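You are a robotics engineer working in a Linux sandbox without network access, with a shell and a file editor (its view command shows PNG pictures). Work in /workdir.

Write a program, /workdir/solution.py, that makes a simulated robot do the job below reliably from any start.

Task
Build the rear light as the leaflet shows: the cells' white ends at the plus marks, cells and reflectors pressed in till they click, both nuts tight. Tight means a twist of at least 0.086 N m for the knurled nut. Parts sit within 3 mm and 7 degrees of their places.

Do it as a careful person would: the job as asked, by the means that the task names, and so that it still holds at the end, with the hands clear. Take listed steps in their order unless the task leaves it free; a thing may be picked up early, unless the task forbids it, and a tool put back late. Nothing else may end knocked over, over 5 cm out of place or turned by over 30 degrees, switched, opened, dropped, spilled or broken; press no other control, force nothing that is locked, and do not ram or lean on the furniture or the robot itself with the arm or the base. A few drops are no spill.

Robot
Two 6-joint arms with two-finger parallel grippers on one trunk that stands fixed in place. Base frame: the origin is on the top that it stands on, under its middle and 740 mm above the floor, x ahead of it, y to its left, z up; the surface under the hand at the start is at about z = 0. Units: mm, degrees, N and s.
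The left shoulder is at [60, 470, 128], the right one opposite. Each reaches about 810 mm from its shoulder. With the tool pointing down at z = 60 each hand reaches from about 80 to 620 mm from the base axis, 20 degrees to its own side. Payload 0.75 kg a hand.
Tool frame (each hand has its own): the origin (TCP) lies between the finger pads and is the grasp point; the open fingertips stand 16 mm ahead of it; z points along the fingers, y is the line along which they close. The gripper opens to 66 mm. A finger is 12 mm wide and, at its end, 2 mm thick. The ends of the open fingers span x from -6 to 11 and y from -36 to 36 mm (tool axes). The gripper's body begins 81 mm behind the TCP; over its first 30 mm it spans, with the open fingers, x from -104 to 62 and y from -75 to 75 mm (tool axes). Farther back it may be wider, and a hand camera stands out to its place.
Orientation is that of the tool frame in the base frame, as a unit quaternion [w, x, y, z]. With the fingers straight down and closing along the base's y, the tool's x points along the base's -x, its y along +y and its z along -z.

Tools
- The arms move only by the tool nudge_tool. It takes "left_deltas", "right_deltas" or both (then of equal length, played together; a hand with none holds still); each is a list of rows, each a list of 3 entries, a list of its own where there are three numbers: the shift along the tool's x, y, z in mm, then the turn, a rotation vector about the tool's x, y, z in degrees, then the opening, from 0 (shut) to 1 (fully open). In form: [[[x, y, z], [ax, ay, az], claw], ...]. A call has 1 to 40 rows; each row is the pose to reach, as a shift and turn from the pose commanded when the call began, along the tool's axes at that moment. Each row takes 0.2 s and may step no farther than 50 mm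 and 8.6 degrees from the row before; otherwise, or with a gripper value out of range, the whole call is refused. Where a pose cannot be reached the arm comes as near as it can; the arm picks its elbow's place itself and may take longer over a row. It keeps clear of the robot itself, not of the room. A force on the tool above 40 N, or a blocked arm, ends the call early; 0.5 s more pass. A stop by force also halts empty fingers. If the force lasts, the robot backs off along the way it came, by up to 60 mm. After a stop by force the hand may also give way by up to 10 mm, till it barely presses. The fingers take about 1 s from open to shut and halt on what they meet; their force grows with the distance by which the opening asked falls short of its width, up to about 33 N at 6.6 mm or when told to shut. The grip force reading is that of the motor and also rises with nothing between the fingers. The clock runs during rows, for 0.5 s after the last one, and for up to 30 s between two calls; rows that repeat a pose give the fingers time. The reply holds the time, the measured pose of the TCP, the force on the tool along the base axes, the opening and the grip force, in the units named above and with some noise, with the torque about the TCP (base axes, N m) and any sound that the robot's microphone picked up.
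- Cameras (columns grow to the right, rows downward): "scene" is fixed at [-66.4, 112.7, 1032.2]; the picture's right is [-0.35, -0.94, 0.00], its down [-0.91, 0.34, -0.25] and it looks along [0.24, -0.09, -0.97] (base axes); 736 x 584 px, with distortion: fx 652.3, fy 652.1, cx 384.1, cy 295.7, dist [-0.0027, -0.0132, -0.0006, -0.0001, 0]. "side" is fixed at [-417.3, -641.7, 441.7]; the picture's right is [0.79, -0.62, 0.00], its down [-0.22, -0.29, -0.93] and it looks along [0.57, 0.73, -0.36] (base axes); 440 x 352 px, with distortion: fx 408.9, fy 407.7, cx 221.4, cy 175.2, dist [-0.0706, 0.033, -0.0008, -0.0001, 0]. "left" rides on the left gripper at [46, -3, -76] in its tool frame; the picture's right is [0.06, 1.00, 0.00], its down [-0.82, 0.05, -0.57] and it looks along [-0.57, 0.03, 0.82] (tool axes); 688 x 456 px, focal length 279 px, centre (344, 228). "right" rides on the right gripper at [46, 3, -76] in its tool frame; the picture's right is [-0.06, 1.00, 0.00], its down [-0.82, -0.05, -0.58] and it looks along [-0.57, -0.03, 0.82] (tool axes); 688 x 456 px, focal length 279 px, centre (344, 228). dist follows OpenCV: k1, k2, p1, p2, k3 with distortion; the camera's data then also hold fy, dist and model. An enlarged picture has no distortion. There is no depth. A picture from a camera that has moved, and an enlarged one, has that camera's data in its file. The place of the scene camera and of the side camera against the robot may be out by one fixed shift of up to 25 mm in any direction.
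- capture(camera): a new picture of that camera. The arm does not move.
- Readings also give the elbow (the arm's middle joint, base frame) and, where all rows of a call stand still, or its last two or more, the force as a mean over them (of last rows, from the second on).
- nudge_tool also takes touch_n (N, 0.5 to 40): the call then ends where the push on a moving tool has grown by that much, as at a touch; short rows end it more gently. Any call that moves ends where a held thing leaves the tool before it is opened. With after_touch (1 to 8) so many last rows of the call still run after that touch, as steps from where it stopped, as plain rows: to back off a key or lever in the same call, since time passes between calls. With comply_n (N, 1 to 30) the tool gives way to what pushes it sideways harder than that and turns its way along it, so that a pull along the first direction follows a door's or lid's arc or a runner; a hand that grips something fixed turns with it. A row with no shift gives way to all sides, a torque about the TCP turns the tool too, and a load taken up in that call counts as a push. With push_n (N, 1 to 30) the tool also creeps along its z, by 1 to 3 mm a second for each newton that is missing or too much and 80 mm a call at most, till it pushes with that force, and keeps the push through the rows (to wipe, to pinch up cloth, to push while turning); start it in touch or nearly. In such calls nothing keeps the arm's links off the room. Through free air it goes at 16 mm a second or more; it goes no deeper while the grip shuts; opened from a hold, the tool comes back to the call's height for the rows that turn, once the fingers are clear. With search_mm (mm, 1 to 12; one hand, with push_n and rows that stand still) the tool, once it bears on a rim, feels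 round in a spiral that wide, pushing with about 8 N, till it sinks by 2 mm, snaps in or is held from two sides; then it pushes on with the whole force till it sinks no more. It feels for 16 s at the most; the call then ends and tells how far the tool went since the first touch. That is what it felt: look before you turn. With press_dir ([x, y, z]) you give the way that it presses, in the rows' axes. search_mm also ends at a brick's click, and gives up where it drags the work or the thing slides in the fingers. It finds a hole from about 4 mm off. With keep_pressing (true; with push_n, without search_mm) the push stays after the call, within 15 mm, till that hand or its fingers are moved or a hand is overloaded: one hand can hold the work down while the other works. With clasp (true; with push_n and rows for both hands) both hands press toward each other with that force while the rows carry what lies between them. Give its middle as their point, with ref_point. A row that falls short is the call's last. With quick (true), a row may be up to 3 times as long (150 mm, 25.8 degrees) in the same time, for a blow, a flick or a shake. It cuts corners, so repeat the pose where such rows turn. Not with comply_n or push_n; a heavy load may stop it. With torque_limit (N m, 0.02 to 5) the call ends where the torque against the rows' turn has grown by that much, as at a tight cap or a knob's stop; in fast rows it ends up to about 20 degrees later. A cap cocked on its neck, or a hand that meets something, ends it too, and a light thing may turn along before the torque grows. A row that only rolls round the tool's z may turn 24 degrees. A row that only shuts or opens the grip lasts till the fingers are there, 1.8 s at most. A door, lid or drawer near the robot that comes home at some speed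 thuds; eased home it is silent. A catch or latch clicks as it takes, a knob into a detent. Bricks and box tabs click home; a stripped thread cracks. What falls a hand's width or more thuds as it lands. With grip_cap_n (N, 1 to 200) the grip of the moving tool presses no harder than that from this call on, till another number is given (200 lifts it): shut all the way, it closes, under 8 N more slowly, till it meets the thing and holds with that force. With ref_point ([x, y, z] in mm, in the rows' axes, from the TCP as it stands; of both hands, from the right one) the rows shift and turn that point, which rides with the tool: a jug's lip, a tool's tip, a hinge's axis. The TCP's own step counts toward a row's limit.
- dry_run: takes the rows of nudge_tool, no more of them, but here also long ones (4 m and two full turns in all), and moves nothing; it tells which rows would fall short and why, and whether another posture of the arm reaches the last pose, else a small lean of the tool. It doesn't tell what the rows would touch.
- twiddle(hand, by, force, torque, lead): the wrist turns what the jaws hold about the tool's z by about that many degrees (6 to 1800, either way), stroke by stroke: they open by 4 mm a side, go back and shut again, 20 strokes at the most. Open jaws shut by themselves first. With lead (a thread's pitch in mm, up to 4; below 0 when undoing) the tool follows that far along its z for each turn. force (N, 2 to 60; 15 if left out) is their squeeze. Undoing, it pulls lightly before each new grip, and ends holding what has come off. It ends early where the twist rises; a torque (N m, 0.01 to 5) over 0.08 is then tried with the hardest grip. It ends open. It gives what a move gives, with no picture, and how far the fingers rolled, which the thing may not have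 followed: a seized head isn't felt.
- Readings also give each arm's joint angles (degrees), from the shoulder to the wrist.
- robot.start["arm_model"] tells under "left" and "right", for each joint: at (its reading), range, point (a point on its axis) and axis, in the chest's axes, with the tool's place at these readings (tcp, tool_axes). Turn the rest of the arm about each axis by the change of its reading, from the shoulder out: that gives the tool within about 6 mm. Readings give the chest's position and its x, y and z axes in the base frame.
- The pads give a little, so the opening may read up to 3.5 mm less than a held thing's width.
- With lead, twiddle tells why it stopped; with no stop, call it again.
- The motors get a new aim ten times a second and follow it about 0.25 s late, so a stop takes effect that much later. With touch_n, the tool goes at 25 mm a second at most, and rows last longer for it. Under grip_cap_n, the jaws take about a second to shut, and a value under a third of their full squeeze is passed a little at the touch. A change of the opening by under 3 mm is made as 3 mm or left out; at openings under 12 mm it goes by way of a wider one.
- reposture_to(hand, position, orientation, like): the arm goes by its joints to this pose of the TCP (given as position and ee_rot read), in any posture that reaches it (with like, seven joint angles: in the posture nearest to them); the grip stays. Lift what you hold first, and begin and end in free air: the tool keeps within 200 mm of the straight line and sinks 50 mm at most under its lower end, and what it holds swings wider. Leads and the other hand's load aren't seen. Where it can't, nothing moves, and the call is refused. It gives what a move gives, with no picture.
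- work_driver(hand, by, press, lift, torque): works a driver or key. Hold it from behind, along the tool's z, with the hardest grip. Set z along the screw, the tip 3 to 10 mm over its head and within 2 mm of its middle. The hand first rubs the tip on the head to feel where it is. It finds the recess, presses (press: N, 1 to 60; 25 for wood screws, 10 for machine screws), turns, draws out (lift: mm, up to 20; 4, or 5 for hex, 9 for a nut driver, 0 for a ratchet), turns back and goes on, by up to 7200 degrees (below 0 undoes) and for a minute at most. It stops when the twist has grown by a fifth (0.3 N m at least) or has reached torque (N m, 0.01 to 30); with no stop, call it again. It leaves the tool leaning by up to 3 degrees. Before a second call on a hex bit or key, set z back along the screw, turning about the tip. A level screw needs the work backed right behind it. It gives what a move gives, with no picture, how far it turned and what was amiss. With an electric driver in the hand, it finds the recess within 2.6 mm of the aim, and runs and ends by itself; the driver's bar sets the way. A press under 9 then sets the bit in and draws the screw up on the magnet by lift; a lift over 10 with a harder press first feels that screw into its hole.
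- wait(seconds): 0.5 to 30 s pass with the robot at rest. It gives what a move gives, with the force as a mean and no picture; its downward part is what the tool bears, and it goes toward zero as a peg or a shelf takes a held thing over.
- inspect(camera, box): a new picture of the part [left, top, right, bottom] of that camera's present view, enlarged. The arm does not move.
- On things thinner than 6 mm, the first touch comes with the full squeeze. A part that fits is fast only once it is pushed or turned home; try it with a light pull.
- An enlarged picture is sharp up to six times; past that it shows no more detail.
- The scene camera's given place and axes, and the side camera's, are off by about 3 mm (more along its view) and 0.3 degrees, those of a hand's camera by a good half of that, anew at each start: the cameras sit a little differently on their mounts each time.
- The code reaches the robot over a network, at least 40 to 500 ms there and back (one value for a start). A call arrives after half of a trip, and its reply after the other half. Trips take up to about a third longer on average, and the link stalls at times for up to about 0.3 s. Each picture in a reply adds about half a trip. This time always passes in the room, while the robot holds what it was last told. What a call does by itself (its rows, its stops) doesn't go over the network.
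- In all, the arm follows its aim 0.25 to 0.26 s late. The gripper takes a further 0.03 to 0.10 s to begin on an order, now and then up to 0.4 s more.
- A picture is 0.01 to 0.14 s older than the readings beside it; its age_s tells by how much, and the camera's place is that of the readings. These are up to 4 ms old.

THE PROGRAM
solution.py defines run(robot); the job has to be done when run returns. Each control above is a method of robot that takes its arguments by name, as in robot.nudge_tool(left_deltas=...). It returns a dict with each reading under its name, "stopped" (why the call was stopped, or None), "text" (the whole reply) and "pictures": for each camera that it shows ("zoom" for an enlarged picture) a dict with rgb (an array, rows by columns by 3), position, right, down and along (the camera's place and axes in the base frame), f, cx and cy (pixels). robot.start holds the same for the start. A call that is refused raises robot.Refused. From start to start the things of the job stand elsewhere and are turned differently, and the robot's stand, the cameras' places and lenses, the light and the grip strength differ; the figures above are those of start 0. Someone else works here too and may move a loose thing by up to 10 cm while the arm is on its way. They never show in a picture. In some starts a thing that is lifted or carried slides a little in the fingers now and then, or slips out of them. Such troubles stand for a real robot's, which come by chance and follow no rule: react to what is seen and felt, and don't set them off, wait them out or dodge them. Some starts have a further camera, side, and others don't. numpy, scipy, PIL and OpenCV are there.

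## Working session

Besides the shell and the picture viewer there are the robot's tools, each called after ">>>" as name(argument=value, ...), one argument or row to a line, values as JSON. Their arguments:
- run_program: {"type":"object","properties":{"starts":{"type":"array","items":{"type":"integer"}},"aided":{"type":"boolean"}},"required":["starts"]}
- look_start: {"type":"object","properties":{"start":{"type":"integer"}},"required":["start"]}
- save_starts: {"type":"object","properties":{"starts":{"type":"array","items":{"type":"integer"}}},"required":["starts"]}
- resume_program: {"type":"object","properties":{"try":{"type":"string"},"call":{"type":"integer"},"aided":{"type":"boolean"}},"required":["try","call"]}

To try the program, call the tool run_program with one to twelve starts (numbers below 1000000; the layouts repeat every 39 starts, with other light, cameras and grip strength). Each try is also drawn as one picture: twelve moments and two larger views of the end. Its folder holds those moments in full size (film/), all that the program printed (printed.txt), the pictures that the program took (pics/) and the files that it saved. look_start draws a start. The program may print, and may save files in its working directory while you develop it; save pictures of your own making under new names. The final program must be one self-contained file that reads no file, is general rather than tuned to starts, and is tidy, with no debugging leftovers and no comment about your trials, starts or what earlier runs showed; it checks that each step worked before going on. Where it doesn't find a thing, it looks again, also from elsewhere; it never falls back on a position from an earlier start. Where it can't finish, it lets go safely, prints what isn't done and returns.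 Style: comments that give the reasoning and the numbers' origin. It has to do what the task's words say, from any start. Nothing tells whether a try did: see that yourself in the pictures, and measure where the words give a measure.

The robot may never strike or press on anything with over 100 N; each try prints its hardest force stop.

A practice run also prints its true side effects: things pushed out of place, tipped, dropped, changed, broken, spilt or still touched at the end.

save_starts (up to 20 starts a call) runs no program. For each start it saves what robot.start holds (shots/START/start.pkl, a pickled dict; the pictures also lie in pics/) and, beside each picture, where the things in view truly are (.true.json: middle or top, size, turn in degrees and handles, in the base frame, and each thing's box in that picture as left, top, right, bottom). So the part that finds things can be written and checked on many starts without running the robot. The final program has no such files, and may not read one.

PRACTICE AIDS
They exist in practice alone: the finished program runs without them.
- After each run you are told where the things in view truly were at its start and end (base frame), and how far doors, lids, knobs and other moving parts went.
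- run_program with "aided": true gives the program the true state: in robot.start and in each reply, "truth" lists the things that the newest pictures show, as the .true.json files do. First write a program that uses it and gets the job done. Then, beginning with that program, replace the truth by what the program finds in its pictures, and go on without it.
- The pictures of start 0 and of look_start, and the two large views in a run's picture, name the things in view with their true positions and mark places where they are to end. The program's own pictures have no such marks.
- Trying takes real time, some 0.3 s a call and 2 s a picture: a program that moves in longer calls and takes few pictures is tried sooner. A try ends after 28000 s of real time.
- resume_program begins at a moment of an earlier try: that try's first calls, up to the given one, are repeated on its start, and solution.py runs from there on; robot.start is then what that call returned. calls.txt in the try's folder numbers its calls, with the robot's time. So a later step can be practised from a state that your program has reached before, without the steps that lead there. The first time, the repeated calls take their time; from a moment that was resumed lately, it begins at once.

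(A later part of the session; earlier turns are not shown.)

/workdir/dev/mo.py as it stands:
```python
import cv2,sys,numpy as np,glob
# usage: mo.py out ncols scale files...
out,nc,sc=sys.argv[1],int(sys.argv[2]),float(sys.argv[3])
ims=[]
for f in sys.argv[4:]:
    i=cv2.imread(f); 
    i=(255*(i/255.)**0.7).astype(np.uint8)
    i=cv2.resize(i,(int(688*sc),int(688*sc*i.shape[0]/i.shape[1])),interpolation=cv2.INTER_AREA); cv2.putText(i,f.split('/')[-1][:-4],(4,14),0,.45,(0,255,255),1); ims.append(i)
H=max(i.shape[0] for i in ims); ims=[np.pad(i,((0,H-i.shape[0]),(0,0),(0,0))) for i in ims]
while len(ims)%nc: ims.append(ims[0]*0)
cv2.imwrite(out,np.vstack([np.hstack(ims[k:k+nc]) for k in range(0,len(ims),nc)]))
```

```bash
cd /workdir && for s in 5 17; do grep -v "^   \[\|lower d" runs/027_start$s/printed.txt | cut -c1-200; done
```

```text
== survey  | call 6 t 9.9 real 4
    [('holder', [262.0, -38.0, 0.0], 1.0), ('leaflet', [461.0, -17.0, 0.0], 0.82), ('tray', [321.0, 181.0, 0.0], 0.74), ('cover', [374.0, -204.0, 0.0], 0.76), ('diode bo', [64.0, -162.0, 0.0], 0.8), (
== step  | call 16 t 9.9 real 26
== take diode board[  64. -162.] | call 17 t 9.9 real 31
== calibrate right | call 18 t 9.9 real 31
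   come_down True calls 3 miss [0.28 0.42 0.4 ]
   held right [ 0.6   0.07 16.23] lean 0 open 33.3
== put_in right diode board[262. -38.] | call 45 t 67.2 real 56
   come_down True calls 19 miss [0.15 0.93 0.25]
== make_fast diode board[262. -38.] | call 79 t 105.6 real 82
== inspect_seat diode board[262. -38.] | call 79 t 105.6 real 82
   seat [ 0.54 -0.62 30.23 -0.09 -0.44  0.71] offset [0.82 0.23 0.84] ([260.0, -41.0, 37.0], -89.0, 0)
== step  | call 84 t 108.8 real 85
== take mirror cup[174. -17.] | call 103 t 108.8 real 89
   come_down True calls 4 miss [0.25 0.32 0.08]
   held right [ 2.48  0.07 15.56] lean 0 open 23.1
== set_aside right | call 140 t 131.5 real 104
== take mirror cup[ 291. -209.] | call 151 t 147.7 real 115
   come_down True calls 2 miss [0.81 0.56 0.31]
   held right [ 2.72  0.02 16.73] lean 1 open 23.1
== put_in right mirror cup[262. -39.] | call 166 t 162.7 real 125
   come_down True calls 21 miss [0.89 0.56 0.46]
== make_fast mirror cup[262. -39.] | call 200 t 200.7 real 153
== inspect_seat mirror cup[262. -39.] | call 200 t 200.7 real 153
   seat [ 0.25 -1.1  39.65 -0.26 -0.15  0.71] offset [0.5  0.83 0.34] ([260.0, -41.0, 44.0], 111.0, 0)
== step  | call 205 t 203.5 real 156
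== take cell[383. -13.] | call 205 t 203.5 real 158
   come_down False calls 13 miss [0.94 3.73 0.18]
   held right [4.38 0.04 8.58] lean 2 open 12.6
== put_in right cell[262. -76.] | call 233 t 244.1 real 178
   come_down True calls 5 miss [0.49 0.65 0.4 ]
   t 260.4 call 249 REPLY heard: snap
== make_fast cell[262. -76.] | call 252 t 264.7 real 193
== inspect_seat cell[262. -76.] | call 252 t 264.7 real 193
   seat [  0.18 -37.37  40.89  -0.48  11.86   0.08] offset [0.63 1.89 0.48] ([260.0, -78.0, 39.0], -90.0, 4)
== step  | call 257 t 267.7 real 195
== take cell[337. 125.] | call 257 t 267.7 real 196
== calibrate left | call 259 t 277.1 real 201
   come_down True calls 4 miss [0.59 0.36 0.16]
   held left [ 1.37  0.08 12.37] lean 9 open 12.6
== put_in left cell[262.  -0.] | call 288 t 324.6 real 227
   come_down True calls 5 miss [0.17 0.77 0.11]
== make_fast cell[262.  -0.] | call 307 t 346.1 real 242
== inspect_seat cell[262.  -0.] | call 307 t 346.1 real 242
   seat [  0.33  37.72  44.11  -0.11 -11.91  -0.02] offset [0.31 5.11 0.11] ([261.0, -2.0, 42.0], -90.0, 10)
== press_home cell[262.  -0.] | call 312 t 349.1 real 245
   come_down True calls 8 miss [0.11 0.08 0.32]
   t 364.4 call 324 REPLY heard: snap
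== step  | call 326 t 367.5 real 254
== take cover[ 374. -204.] | call 326 t 367.5 real 254
   come_down True calls 3 miss [0.13 1.21 0.51]
   held right [ 1.03  0.03 19.26] lean 0 open 56.8
== put_in right cover[262. -38.] | call 342 t 395.8 real 268
   come_down True calls 28 miss [0.5  1.1  0.17]
the cover does not go in; trying again
== recover  | call 383 t 439.5 real 300
== step  | call 386 t 444.4 real 303
== put_in right cover[262. -38.] | call 386 t 444.4 real 303
   come_down True calls 27 miss [0.61 1.5  0.06]
== make_fast cover[262. -38.] | call 430 t 489.5 real 336
== inspect_seat cover[262. -38.] | call 430 t 489.5 real 336
   seat [  0.13  -0.6   37.69  -0.01  -0.11 179.61] offset [ 0.61 -0.21  0.4 ] ([260.0, -41.0, 49.0], -90.0, 0)
== step  | call 435 t 491.9 real 339
== take knurled nut[ 199. -210.] | call 441 t 491.9 real 358
   come_down True calls 2 miss [0.51 0.42 0.23]
   held right [ 2.84 -0.   18.02] lean 0 open 16.7
== put_in right knurled nut[262. -99.] | call 454 t 521.7 real 369
   come_down True calls 17 miss [0.41 0.56 0.32]
== make_fast knurled nut[262. -99.] | call 484 t 554.2 real 395
== inspect_seat knurled nut[262. -99.] | call 484 t 554.2 real 395
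   seat [ -0.11 -61.15  61.65   0.04  -0.17  -0.  ] offset [0.19 4.65 0.17] ([260.0, -101.0, 67.0], -30.0, 0)
== tighten knurled nut[262. -99.] | call 487 t 555.5 real 397
== screw knurled nut[262. -99.] | call 487 t 555.5 real 397
   come_down True calls 7 miss [0.75 1.29 0.33]
      stroke 0 roll 149.5 open 16.0 [  0.02 -60.73  64.6 ] Mz -0.03 [-0.5 -2.4  0.1]
      stroke 1 roll 149.5 open 16.3 [  0.04 -60.47  64.59] Mz 0.02 [-1.  -1.2 -1.6]
      stroke 2 roll 149.8 open 16.3 [ -0.13 -61.12  64.18] Mz 0.03 [0.3 2.6 0.5]
      stroke 3 roll 149.6 open 16.3 [  0.07 -60.48  63.98] Mz -0.03 [-1.8 -1.2  0. ]
   turned inf
== inspect_seat knurled nut[262. -99.] | call 515 t 613.7 real 433
   seat [  0.16 -61.17  59.11   0.38  -0.08  -0.  ] offset [0.23 2.11 0.39] ([260.0, -101.0, 65.0], -150.0, 0)
== screw knurled nut[262. -99.] | call 518 t 615.0 real 435
   come_down True calls 10 miss [0.84 0.26 0.35]
      stroke 0 roll 149.3 open 16.3 [  0.05 -61.19  63.1 ] Mz 0.06 [0.2 1.6 0.5]
      stroke 1 roll 149.5 open 16.0 [  0.17 -60.6   62.59] Mz 0.01 [0.6 3.2 0.1]
      stroke 2 roll 149.2 open 16.3 [ -0.03 -60.16  62.41] Mz 0.09 [ 0.2  1.4 -1. ]
   t 715.5 call 550 REPLY stopped in row 22 (right hand): the torque grew by the amount asked; the commanded pose is now the measured one
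      stroke 3 roll -67.9 open 16.3 [ -0.58 -60.03  62.36] Mz -0.23 [-0.9  0.5  0.4]
   turned 982.1
== inspect_seat knurled nut[262. -99.] | call 552 t 718.2 real 514
   seat [  0.03 -61.23  58.15  -0.08  -0.69  -0.01] offset [0.23 1.15 0.7 ] ([260.0, -101.0, 63.0], -41.0, 0)
== screw knurled nut[262. -99.] | call 556 t 720.3 real 516
   come_down True calls 10 miss [0.21 0.55 0.3 ]
   t 743.7 call 573 REPLY stopped in row 6 (right hand): the torque grew by the amount asked; the commanded pose is now the measured one
      stroke 0 roll -142.9 open 16.0 [ -1.61 -60.85  62.27] Mz -0.16 [ 0.1 -0.9  1.2]
   turned 7.099999999999994
== inspect_seat knurled nut[262. -99.] | call 575 t 746.4 real 530
   seat [ -0.11 -61.23  56.99   0.04  -0.28  -0.  ] offset [ 0.25 -0.01  0.28] ([260.0, -101.0, 63.0], -45.0, 0)
== step  | call 579 t 748.0 real 531
== take knurled nut[ 79. -24.] | call 580 t 748.0 real 540
   come_down True calls 3 miss [0.96 0.65 0.23]
   held left [-1.17  0.11 19.16] lean 24 open 16.7
== put_in left knurled nut[261.  23.] | call 598 t 795.7 real 571
   come_down True calls 5 miss [0.36 1.42 0.18]
== make_fast knurled nut[261.  23.] | call 616 t 815.0 real 586
== inspect_seat knurled nut[261.  23.] | call 616 t 815.0 real 586
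   seat [ 0.39 61.13 59.2   0.26  0.36 -0.  ] offset [0.41 2.2  0.45] ([260.0, 21.0, 67.0], 160.0, 0)
== tighten knurled nut[261.  23.] | call 619 t 816.3 real 588
== screw knurled nut[261.  23.] | call 619 t 816.3 real 588
   come_down True calls 9 miss [0.44 2.14 0.18]
      stroke 0 roll 149.7 open 16.3 [-1.61 61.57 63.  ] Mz -0.04 [  5.4 -10.8   1.4]
      stroke 1 roll 149.5 open 16.3 [-2.13 61.99 61.73] Mz 0.05 [-0.7  0.8 -1.4]
      stroke 2 roll 149.4 open 16.3 [-2.04 62.   61.62] Mz 0.07 [ 0.5 -1.3 -0.5]
      stroke 3 roll 149.6 open 16.3 [-2.25 62.23 61.01] Mz 0.06 [  3.7 -11.1  -0.5]
   turned inf
== inspect_seat knurled nut[261.  23.] | call 652 t 920.9 real 649
   seat [-0.32 61.1  58.77 -0.11  0.35  0.  ] offset [0.33 1.77 0.36] ([260.0, 21.0, 65.0], 65.0, 0)
== screw knurled nut[261.  23.] | call 655 t 922.2 real 650
   come_down True calls 10 miss [0.62 1.03 0.38]
      stroke 0 roll 149.5 open 16.0 [-1.84 61.62 63.23] Mz 0.04 [ 2.6 -4.1 -0.6]
      stroke 1 roll 149.9 open 16.3 [-2.87 62.28 62.24] Mz 0.0 [ 2.7 -7.4 -0.7]
      stroke 2 roll 149.7 open 16.3 [-2.94 62.79 62.85] Mz 0.06 [ 1.  -4.7  0.1]
   t 1040.6 call 688 REPLY stopped in row 30 (left hand): the torque grew by the amount asked; the commanded pose is now the measured one
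      stroke 3 roll -34.5 open 16.3 [ 1.96 59.25 62.64] Mz -0.15 [-3.   6.4  0.4]
   turned 1015.5
== inspect_seat knurled nut[261.  23.] | call 690 t 1043.4 real 737
   seat [ 0.22 61.31 57.96 -0.14 -0.15  0.  ] offset [0.38 0.96 0.21] ([260.0, 21.0, 63.0], 163.0, 0)
== screw knurled nut[261.  23.] | call 694 t 1045.5 real 739
   come_down True calls 5 miss [0.52 0.29 0.35]
   t 1062.9 call 708 REPLY stopped in row 3 (left hand): the torque grew by the amount asked; the commanded pose is now the measured one
      stroke 0 roll -147.3 open 16.3 [ 0.44 63.88 58.9 ] Mz -0.16 [-0.5  5.8 -0.1]
   turned 2.6999999999999886
== inspect_seat knurled nut[261.  23.] | call 710 t 1065.7 real 749
   seat [ 0.19 61.22 57.19 -0.56 -0.13  0.  ] offset [0.28 0.19 0.58] ([260.0, 21.0, 63.0], 160.0, 0)
== step  | call 714 t 1067.8 real 751
== take reflector[ 152. -308.] | call 716 t 1067.8 real 751
   come_down True calls 5 miss [ 0.9  -0.2   0.69]
   t 1091.2 call 733 REPLY stopped in row 1 (right hand): the force on the tool passed its limit at 41 N (the readings are from after the stop); the commanded pose is now the measured one
stopped in row 1 (right hand): the force on the tool passed its limit at 41 N (the readings are from after the stop); the commanded pose is now the measured one; trying again
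== recover  | call 733 t 1091.2 real 762
== step  | call 736 t 1094.9 real 763
== survey  | call 736 t 1094.9 real 763
    [('holder', [262.0, -38.0, 0.0], 1.0), ('leaflet', [461.0, -17.0, 0.0], 0.82), ('tray', [321.0, 181.0, 0.0], 0.74), ('diode bo', [262.0, -39.0, 30.0], 0.8), ('mirror c', [262.0, -40.0, 40.0], 0.89
== take reflector[ 152. -309.] | call 751 t 1101.7 real 777
   come_down True calls 5 miss [ 0.11 -0.01  1.17]
   held right [ 2.79  0.03 19.8 ] lean 0 open 42.8
== put_in right reflector[262. -72.] | call 769 t 1126.3 real 788
   come_down True calls 28 miss [0.51 0.32 0.31]
   come_down True calls 17 miss [0.37 0.05 0.38]
   come_down True calls 5 miss [0.41 0.36 0.04]
== make_fast reflector[262. -72.] | call 837 t 1196.8 real 848
== inspect_seat reflector[262. -72.] | call 837 t 1196.8 real 848
   seat [  -0.    -32.41   56.25   -0.35    0.71 -179.85] offset [ 1.19 -0.31  0.99] ([260.0, -73.0, 63.0], -90.0, 0)
== press_home reflector[262. -72.] | call 840 t 1198.3 real 850
   come_down True calls 2 miss [ 0.38 -0.63  0.28]
   t 1211.1 call 850 REPLY heard: snap
== step  | call 852 t 1214.7 real 863
== take reflector[ 294. -334.] | call 852 t 1214.7 real 863
   come_down True calls 3 miss [0.31 0.61 0.23]
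   held right [ 1.97 -0.03 20.81] lean 0 open 42.5
== put_in right reflector[262.  -6.] | call 866 t 1231.3 real 875
   come_down True calls 15 miss [0.66 0.15 0.19]
   come_down True calls 2 miss [0.28 0.36 0.26]
   come_down True calls 5 miss [ 0.46 -0.34  0.07]
== make_fast reflector[262.  -6.] | call 906 t 1272.5 real 919
== inspect_seat reflector[262.  -6.] | call 906 t 1272.5 real 919
   seat [  0.05  32.85  55.67  -0.32   0.38 179.93] offset [ 0.5  -0.72  0.59] ([260.0, -8.0, 63.0], -90.0, 0)
== press_home reflector[262.  -6.] | call 909 t 1273.5 real 921
   come_down True calls 5 miss [0.78 0.71 0.22]
   t 1291.2 call 923 REPLY heard: snap
END calls 927 real 943
== survey  | call 6 t 13.8 real 6
    [('holder', [260.0, -44.0, 0.0], 1.0), ('leaflet', [496.0, 42.0, 0.0], 0.83), ('tray', [319.0, 175.0, 0.0], 0.69), ('cover', [357.0, -4.0, 0.0], 0.81), ('diode bo', [209.0, 227.0, 0.0], 0.82), ('r
== step  | call 16 t 13.8 real 31
== take diode board[209. 227.] | call 16 t 13.8 real 31
== calibrate left | call 16 t 13.8 real 31
   come_down True calls 2 miss [0.68 0.1  0.12]
   held left [ 0.82  0.06 15.68] lean 0 open 33.5
== put_in left diode board[260. -44.] | call 41 t 76.7 real 60
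   come_down True calls 15 miss [ 0.42 -0.43  0.13]
== make_fast diode board[260. -44.] | call 70 t 115.2 real 85
== inspect_seat diode board[260. -44.] | call 70 t 115.2 real 85
   seat [ 0.54  0.08 30.4   0.23 -0.17  0.08] offset [0.54 0.4  0.3 ] ([260.0, -40.0, 37.0], -90.0, 0)
== step  | call 75 t 118.8 real 89
== take mirror cup[102. 173.] | call 75 t 118.8 real 89
   come_down True calls 4 miss [ 0.7  -0.1   0.25]
   held left [ 3.93  0.06 17.83] lean 0 open 23.0
== put_in left mirror cup[261. -44.] | call 90 t 139.5 real 100
   come_down True calls 7 miss [0.11 2.04 0.18]
== make_fast mirror cup[261. -44.] | call 110 t 166.5 real 122
== inspect_seat mirror cup[261. -44.] | call 110 t 166.5 real 122
   seat [ 1.09 -0.25 39.93 -0.12 -0.1   0.06] offset [0.6  0.93 0.36] ([261.0, -40.0, 44.0], 112.0, 0)
== step  | call 115 t 169.9 real 125
== take cell[226. 109.] | call 115 t 169.9 real 127
   t 174.8 call 116 REPLY stopped in row 6 (left hand): the force on the tool passed its limit at 40 N (the readings are from after the stop); the commanded pose is now the measured one
stopped in row 6 (left hand): the force on the tool passed its limit at 40 N (the readings are from after the stop); the commanded pose is now the measured one; trying again
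== recover  | call 116 t 174.8 real 128
== step  | call 119 t 179.6 real 131
== take cell[226. 109.] | call 119 t 179.6 real 133
   come_down True calls 3 miss [0.47 0.23 0.19]
   held left [ 1.66  0.08 10.53] lean 0 open 12.9
== put_in left cell[261.  -6.] | call 136 t 203.2 real 145
   come_down True calls 16 miss [0.7  1.58 0.34]
   come_down True calls 12 miss [0.76 1.63 0.15]
   t 257.0 call 176 REPLY heard: snap
== make_fast cell[261.  -6.] | call 179 t 262.1 real 182
== inspect_seat cell[261.  -6.] | call 179 t 262.1 real 182
   seat [  0.66  37.62  41.78  -0.29 -11.91  -0.11] offset [0.6  2.78 0.29] ([261.0, -2.0, 39.0], -90.0, 9)
== step  | call 184 t 265.1 real 184
== take cell[311. 237.] | call 184 t 265.1 real 185
   come_down True calls 2 miss [0.49 0.59 0.43]
   held left [ 4.15  0.02 12.78] lean 3 open 12.9
== put_in left cell[261. -82.] | call 197 t 291.6 real 200
   come_down True calls 7 miss [0.56 1.   0.65]
   t 317.8 call 214 REPLY heard: snap
== make_fast cell[261. -82.] | call 217 t 323.4 real 220
== inspect_seat cell[261. -82.] | call 217 t 323.4 real 220
   seat [ -0.16 -37.76  41.89  -0.69  11.93  -0.01] offset [0.44 2.89 0.71] ([259.0, -78.0, 40.0], -90.0, 6)
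== step  | call 222 t 327.2 real 223
== take cover[357.  -4.] | call 222 t 327.2 real 224
== calibrate right | call 224 t 337.5 real 228
   come_down False calls 15 miss [1.09 6.34 0.72]
   held right [ 2.38  0.05 18.28] lean 0 open 56.9
== put_in right cover[260. -44.] | call 265 t 409.6 real 267
   come_down True calls 13 miss [0.25 0.73 0.19]
== make_fast cover[260. -44.] | call 296 t 446.2 real 293
== inspect_seat cover[260. -44.] | call 296 t 446.2 real 293
   seat [-0.24  0.01 37.44 -0.01 -0.09 -0.52] offset [ 0.24 -0.46  0.52] ([260.0, -40.0, 49.0], 90.0, 0)
== step  | call 301 t 449.0 real 296
== take knurled nut[ 201. -227.] | call 301 t 449.0 real 297
   come_down True calls 7 miss [0.94 0.65 0.29]
   held right [ 0.5  -0.01 17.39] lean 0 open 16.8
== put_in right knurled nut[ 261. -105.] | call 319 t 473.4 real 310
   come_down False calls 25 miss [0.29 4.15 0.5 ]
the knurled nut does not go in; trying again
== recover  | call 354 t 515.9 real 340
== step  | call 357 t 520.6 real 343
== put_in right knurled nut[ 261. -105.] | call 357 t 520.6 real 343
   come_down True calls 12 miss [ 0.58 -0.01  0.22]
== make_fast knurled nut[ 261. -105.] | call 380 t 549.4 real 363
== inspect_seat knurled nut[ 261. -105.] | call 380 t 549.4 real 363
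   seat [ -0.63 -60.62  61.47   0.     0.03 135.  ] offset [0.73 4.47 0.03] ([260.0, -101.0, 67.0], 45.0, 0)
== tighten knurled nut[ 261. -105.] | call 383 t 550.9 real 365
== screw knurled nut[ 261. -105.] | call 383 t 550.9 real 365
   come_down True calls 2 miss [0.43 2.14 0.38]
      stroke 0 roll 149.7 open 16.4 [  0.42 -62.4   64.77] Mz 0.1 [4.6 5.2 3.6]
      stroke 1 roll 149.7 open 16.4 [  0.72 -61.78  64.47] Mz 0.0 [-0.6 -4.4 -0.4]
      stroke 2 roll 149.6 open 16.4 [  0.83 -61.85  64.17] Mz 0.04 [2.1 1.6 1.6]
      stroke 3 roll 149.4 open 16.0 [  0.64 -61.84  64.17] Mz 0.07 [0.8 2.  1.5]
   turned inf
== inspect_seat knurled nut[ 261. -105.] | call 406 t 604.2 real 397
   seat [  0.22 -61.06  59.94   0.16   0.58 135.01] offset [0.23 2.94 0.6 ] ([260.0, -101.0, 65.0], -66.0, 0)
== screw knurled nut[ 261. -105.] | call 409 t 605.7 real 399
   come_down True calls 2 miss [0.46 0.09 0.23]
      stroke 0 roll 149.5 open 16.4 [  0.38 -61.77  64.  ] Mz 0.07 [-0.9 -4.   0.9]
      stroke 1 roll 150.0 open 16.4 [  0.22 -61.15  64.19] Mz 0.03 [-0.1 -1.1  0.5]
      stroke 2 roll 149.9 open 16.4 [  0.29 -61.48  63.73] Mz 0.09 [ 0.8 -3.2 -0.3]
   t 681.5 call 432 REPLY stopped in row 25 (right hand): the torque grew by the amount asked; the commanded pose is now the measured one
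      stroke 3 roll -58.2 open 16.4 [ -0.55 -59.51  64.  ] Mz -0.12 [-0.4 -1.3  0.5]
   turned 991.8
== inspect_seat knurled nut[ 261. -105.] | call 434 t 684.6 real 458
   seat [  0.06 -61.2   57.8   -0.46   0.34 135.  ] offset [0.2  0.8  0.58] ([260.0, -101.0, 63.0], 46.0, 0)
== screw knurled nut[ 261. -105.] | call 438 t 687.0 real 460
   come_down True calls 2 miss [ 0.54 -0.27  0.11]
   t 701.6 call 447 REPLY stopped in row 4 (right hand): the torque grew by the amount asked; the commanded pose is now the measured one
      stroke 0 roll -143.1 open 16.0 [  0.09 -60.55  62.28] Mz -0.08 [-0.5 -1.8  0.5]
   turned 6.900000000000006
== inspect_seat knurled nut[ 261. -105.] | call 449 t 704.9 real 471
   seat [  0.02 -61.35  57.05  -0.45   0.72 135.01] offset [0.35 0.05 0.85] ([260.0, -101.0, 63.0], 46.0, 0)
== step  | call 453 t 707.2 real 473
== take knurled nut[ 103. -197.] | call 453 t 707.2 real 473
   come_down True calls 2 miss [0.59 0.05 0.56]
   held right [ 2.84  0.06 17.72] lean 0 open 16.8
== put_in right knurled nut[260.  17.] | call 466 t 728.9 real 487
   come_down True calls 10 miss [0.27 1.09 0.24]
== make_fast knurled nut[260.  17.] | call 491 t 762.5 real 513
== inspect_seat knurled nut[260.  17.] | call 491 t 762.5 real 513
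   seat [ 1.05 61.37 59.52  0.65  0.61 -0.01] offset [1.11 2.52 0.89] ([260.0, 21.0, 67.0], 11.0, 0)
== tighten knurled nut[260.  17.] | call 494 t 763.4 real 514
== screw knurled nut[260.  17.] | call 494 t 763.4 real 514
   come_down True calls 6 miss [0.43 1.91 0.33]
      stroke 0 roll 149.7 open 16.0 [ 0.45 59.61 62.17] Mz 0.05 [ 0.6 -0.7  0. ]
      stroke 1 roll 149.8 open 16.4 [ 0.57 59.09 61.47] Mz 0.04 [-1.9 -6.7  0.6]
      stroke 2 roll 149.7 open 16.4 [ 0.55 59.71 61.79] Mz 0.03 [0.9 2.  0.4]
      stroke 3 roll 149.7 open 16.4 [ 0.56 59.37 61.38] Mz 0.03 [3.6 8.5 0.7]
   turned inf
== inspect_seat knurled nut[260.  17.] | call 524 t 873.3 real 584
   seat [ 0.23 60.78 59.6   0.56  0.59 -0.  ] offset [0.31 2.6  0.82] ([260.0, 21.0, 65.0], -95.0, 0)
== screw knurled nut[260.  17.] | call 527 t 874.2 real 586
   come_down True calls 2 miss [0.55 1.1  0.17]
      stroke 0 roll 149.8 open 16.4 [ 0.35 60.61 63.57] Mz 0.05 [1.6 5.3 0.1]
      stroke 1 roll 149.8 open 16.0 [ 0.28 60.21 62.64] Mz 0.04 [ 3.   6.3 -0.1]
      stroke 2 roll 149.5 open 16.4 [ 0.51 59.88 62.27] Mz 0.04 [2.4 5.1 0.2]
   t 948.6 call 550 REPLY stopped in row 24 (right hand): the torque grew by the amount asked; the commanded pose is now the measured one
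      stroke 3 roll -58.3 open 16.4 [-0.86 62.66 62.29] Mz -0.13 [1.3 3.3 1. ]
   turned 991.7
== inspect_seat knurled nut[260.  17.] | call 552 t 951.8 real 630
   seat [-0.08 60.87 57.88 -0.15  0.06  0.  ] offset [0.15 0.88 0.16] ([260.0, 21.0, 63.0], 6.0, 0)
== screw knurled nut[260.  17.] | call 556 t 954.2 real 633
   come_down True calls 12 miss [0.89 0.73 0.11]
   t 983.1 call 575 REPLY stopped in row 3 (right hand): the torque grew by the amount asked; the commanded pose is now the measured one
      stroke 0 roll -144.8 open 16.4 [-0.61 60.99 62.49] Mz -0.15 [1.2 5.3 1.8]
   turned 5.199999999999989
== inspect_seat knurled nut[260.  17.] | call 577 t 986.3 real 647
   seat [ 0.14 60.93 57.99  0.25 -0.07  0.  ] offset [0.15 0.99 0.26] ([260.0, 21.0, 63.0], 4.0, 0)
== step  | call 581 t 988.4 real 649
== take reflector[ 219. -492.] | call 583 t 988.4 real 650
   come_down True calls 12 miss [0.71 0.35 0.37]
   held right [ 2.4   0.07 19.39] lean 0 open 42.9
== put_in right reflector[260. -11.] | call 608 t 1021.6 real 665
   come_down True calls 16 miss [ 0.74 -0.64  0.18]
   come_down True calls 8 miss [0.49 0.73 0.21]
   come_down True calls 13 miss [ 0.65 -0.49  0.02]
== make_fast reflector[260. -11.] | call 663 t 1089.6 real 717
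== inspect_seat reflector[260. -11.] | call 663 t 1089.6 real 717
   seat [  0.11  33.61  55.83   0.1    0.21 179.43] offset [ 0.88 -0.9   0.36] ([260.0, -8.0, 63.0], 89.0, 0)
== press_home reflector[260. -11.] | call 666 t 1091.1 real 719
   come_down True calls 3 miss [ 0.17 -0.04  0.22]
   t 1106.2 call 676 REPLY heard: snap
== step  | call 678 t 1110.3 real 731
== take reflector[  44. -230.] | call 678 t 1110.3 real 731
   come_down True calls 3 miss [0.26 0.42 0.26]
   held right [ 2.75 -0.01 20.41] lean 0 open 42.9
== put_in right reflector[260. -77.] | call 692 t 1128.7 real 742
   come_down True calls 5 miss [0.42 0.3  0.22]
== make_fast reflector[260. -77.] | call 711 t 1151.3 real 760
== inspect_seat reflector[260. -77.] | call 711 t 1151.3 real 760
   seat [ -0.65 -34.49  55.71   0.18   3.7   -0.15] offset [ 1.4  -1.09  3.81] ([259.0, -76.0, 63.0], 90.0, 4)
== press_home reflector[260. -77.] | call 714 t 1152.7 real 762
   come_down True calls 7 miss [0.33 0.58 0.29]
== inspect_seat reflector[260. -77.] | call 734 t 1180.5 real 780
   seat [ -0.04 -34.68  55.96  -0.78   5.08  -0.31] offset [ 1.66 -0.84  5.24] ([259.0, -75.0, 63.0], 90.0, 4)
== press_home reflector[260. -77.] | call 737 t 1181.6 real 782
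   come_down True calls 3 miss [0.7  0.41 0.29]
   t 1201.4 call 753 REPLY stopped in row 2 (right hand): the force on the tool passed its limit at 40 N (the readings are from after the stop); the commanded pose is now the measured one
stopped in row 2 (right hand): the force on the tool passed its limit at 40 N (the readings are from after the stop); the commanded pose is now the measured one; trying again
== recover  | call 753 t 1201.4 real 796
== step  | call 756 t 1205.5 real 798
== make_fast reflector[260. -77.] | call 756 t 1205.5 real 798
== inspect_seat reflector[260. -77.] | call 756 t 1205.5 real 798
   seat [ -0.18 -34.7   56.2   -0.87   5.29  -0.32] offset [ 1.65 -0.6   5.45] ([259.0, -76.0, 63.0], 90.0, 4)
== press_home reflector[260. -77.] | call 760 t 1207.6 real 800
   come_down True calls 3 miss [ 0.41 -0.11  0.1 ]
== inspect_seat reflector[260. -77.] | call 778 t 1231.7 real 817
   seat [  0.03 -34.64  56.19  -0.89   5.33  -0.35] offset [ 1.66 -0.61  5.5 ] ([259.0, -76.0, 63.0], 90.0, 4)
== press_home reflector[260. -77.] | call 781 t 1232.8 real 819
   come_down True calls 2 miss [0.34 0.81 0.25]
the reflector does not click; trying again
== recover  | call 797 t 1255.0 real 835
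== step  | call 800 t 1259.4 real 836
== take reflector[261. -79.] | call 800 t 1259.4 real 837
   come_down True calls 2 miss [0.82 0.05 0.41]
   held right [ 1.11 -0.03 19.16] lean 5 open 42.9
== put_in right reflector[260. -77.] | call 811 t 1272.9 real 847
   come_down True calls 8 miss [0.21 0.09 0.36]
   come_down True calls 10 miss [0.57 0.74 0.15]
== make_fast reflector[260. -77.] | call 844 t 1308.6 real 882
== inspect_seat reflector[260. -77.] | call 844 t 1308.6 real 882
   seat [ -0.41 -31.31  55.97  -0.08   0.3   -0.51] offset [ 1.65 -0.85  0.35] ([259.0, -73.0, 63.0], 90.0, 0)
== press_home reflector[260. -77.] | call 847 t 1310.0 real 885
   come_down True calls 7 miss [0.99 0.92 0.43]
   t 1331.8 call 863 REPLY heard: snap
END calls 867 real 907
```

```bash
cd /workdir && R=runs/027_start8; python3 dev/mo.py /tmp/m.png 2 1.0 $R/fit032.jpg $R/fit040.jpg $R/fit042.jpg $R/fit050.jpg; cat dev/kf2.py; grep -n -B8 -A3 "call 733 REPLY" runs/027_start5/printed.txt | cut -c1-200; grep -n -B3 -A8 "call 116 REPLY" runs/027_start17/printed.txt | cut -c1-200; sed -n 112,120p runs/027_start17/calls.txt | cut -c1-300
```

```text
import pickle, sys, numpy as np
exec(open('/workdir/solution.py').read().split('# ---------------- development only')[0])
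np.set_printoptions(linewidth=220, suppress=True, precision=2)
log = pickle.load(open(sys.argv[1], 'rb'))
a, b = int(sys.argv[2]), int(sys.argv[3])
for call, name, ins, cmd, q, F, M, op in log:
    if a <= call <= b:
        side = 1 if name == 'left' else -1
        J = chain(q, side)[1]
        Jr = np.vstack([J[:3] / DEG / 1000, J[3:]])
        f = lambda v: ' '.join(f'{x:6.2f}' for x in v)
        print(call, int(ins), 'dq', f(wrap(q - cmd)), '| tau', f(Jr.T @ np.r_[F, M]), '| F', f(F), '| M', f(M), '| q', f(q))
311-   seat [ 0.19 61.22 57.19 -0.56 -0.13  0.  ] offset [0.28 0.19 0.58] ([260.0, 21.0, 63.0], 160.0, 0)
312-== step  | call 714 t 1067.8 real 751
313-== take reflector[ 152. -308.] | call 716 t 1067.8 real 751
314-   [87] measure reflector share 0.84 n 84 strain 2.3 moved [-0.99 -0.41  2.49 -0.    0.08 -0.06]
315-   [88] measure reflector share 1.00 n 88 strain 3.2 moved [ 0.07 -1.33  2.95  0.11 -0.   -0.02]
316-   come_down True calls 5 miss [ 0.9  -0.2   0.69]
317-      lower d 6.0 push 0: tips [-108.04 -268.01    7.54] tilt [ 0.03 -0.31] yaw 4.4 F [1.1 1.7 5.5] open 54.1
318-      lower d 3.3 push 0: tips [-107.91 -267.76    4.41] tilt [ 0.   -0.36] yaw 4.3 F [0.5 1.2 4.5] open 54.1
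319:   t 1091.2 call 733 REPLY stopped in row 1 (right hand): the force on the tool passed its limit at 41 N (the readings are from after the stop); the commanded pose is now the measured one
320-stopped in row 1 (right hand): the force on the tool passed its limit at 41 N (the readings are from after the stop); the commanded pose is now the measured one; trying again
321-== recover  | call 733 t 1091.2 real 762
322-== step  | call 736 t 1094.9 real 763
57-   seat [ 1.09 -0.25 39.93 -0.12 -0.1   0.06] offset [0.6  0.93 0.36] ([261.0, -40.0, 44.0], 112.0, 0)
58-== step  | call 115 t 169.9 real 125
59-== take cell[226. 109.] | call 115 t 169.9 real 127
60:   t 174.8 call 116 REPLY stopped in row 6 (left hand): the force on the tool passed its limit at 40 N (the readings are from after the stop); the commanded pose is now the measured one
61-stopped in row 6 (left hand): the force on the tool passed its limit at 40 N (the readings are from after the stop); the commanded pose is now the measured one; trying again
62-== recover  | call 116 t 174.8 real 128
63-== step  | call 119 t 179.6 real 131
64-== take cell[226. 109.] | call 119 t 179.6 real 133
65-   [23] measure cell share 0.73 n 78 strain 0.5 moved [ 0.57 -0.25 -0.74 -2.46 -0.35  0.24]
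66-   [24] measure cell share 0.98 n 105 strain 0.6 moved [-0.03  0.7  -1.14 -1.47  0.45 -0.81]
67-   come_down True calls 3 miss [0.47 0.23 0.19]
68-      lower d 6.0 push 0: tips [-33.3  152.42  11.63] tilt [-0.06 -0.14] yaw -83.1 F [ 0.9 -1.3  5.8] open 24.2
112 168.9 s nudge_tool
113 169.9 s nudge_tool
114 170.1 s capture
115 170.6 s inspect
116 174.8 s nudge_tool
117 176.5 s nudge_tool
118 177.4 s nudge_tool
119 179.6 s nudge_tool
120 182.6 s reposture_to
```

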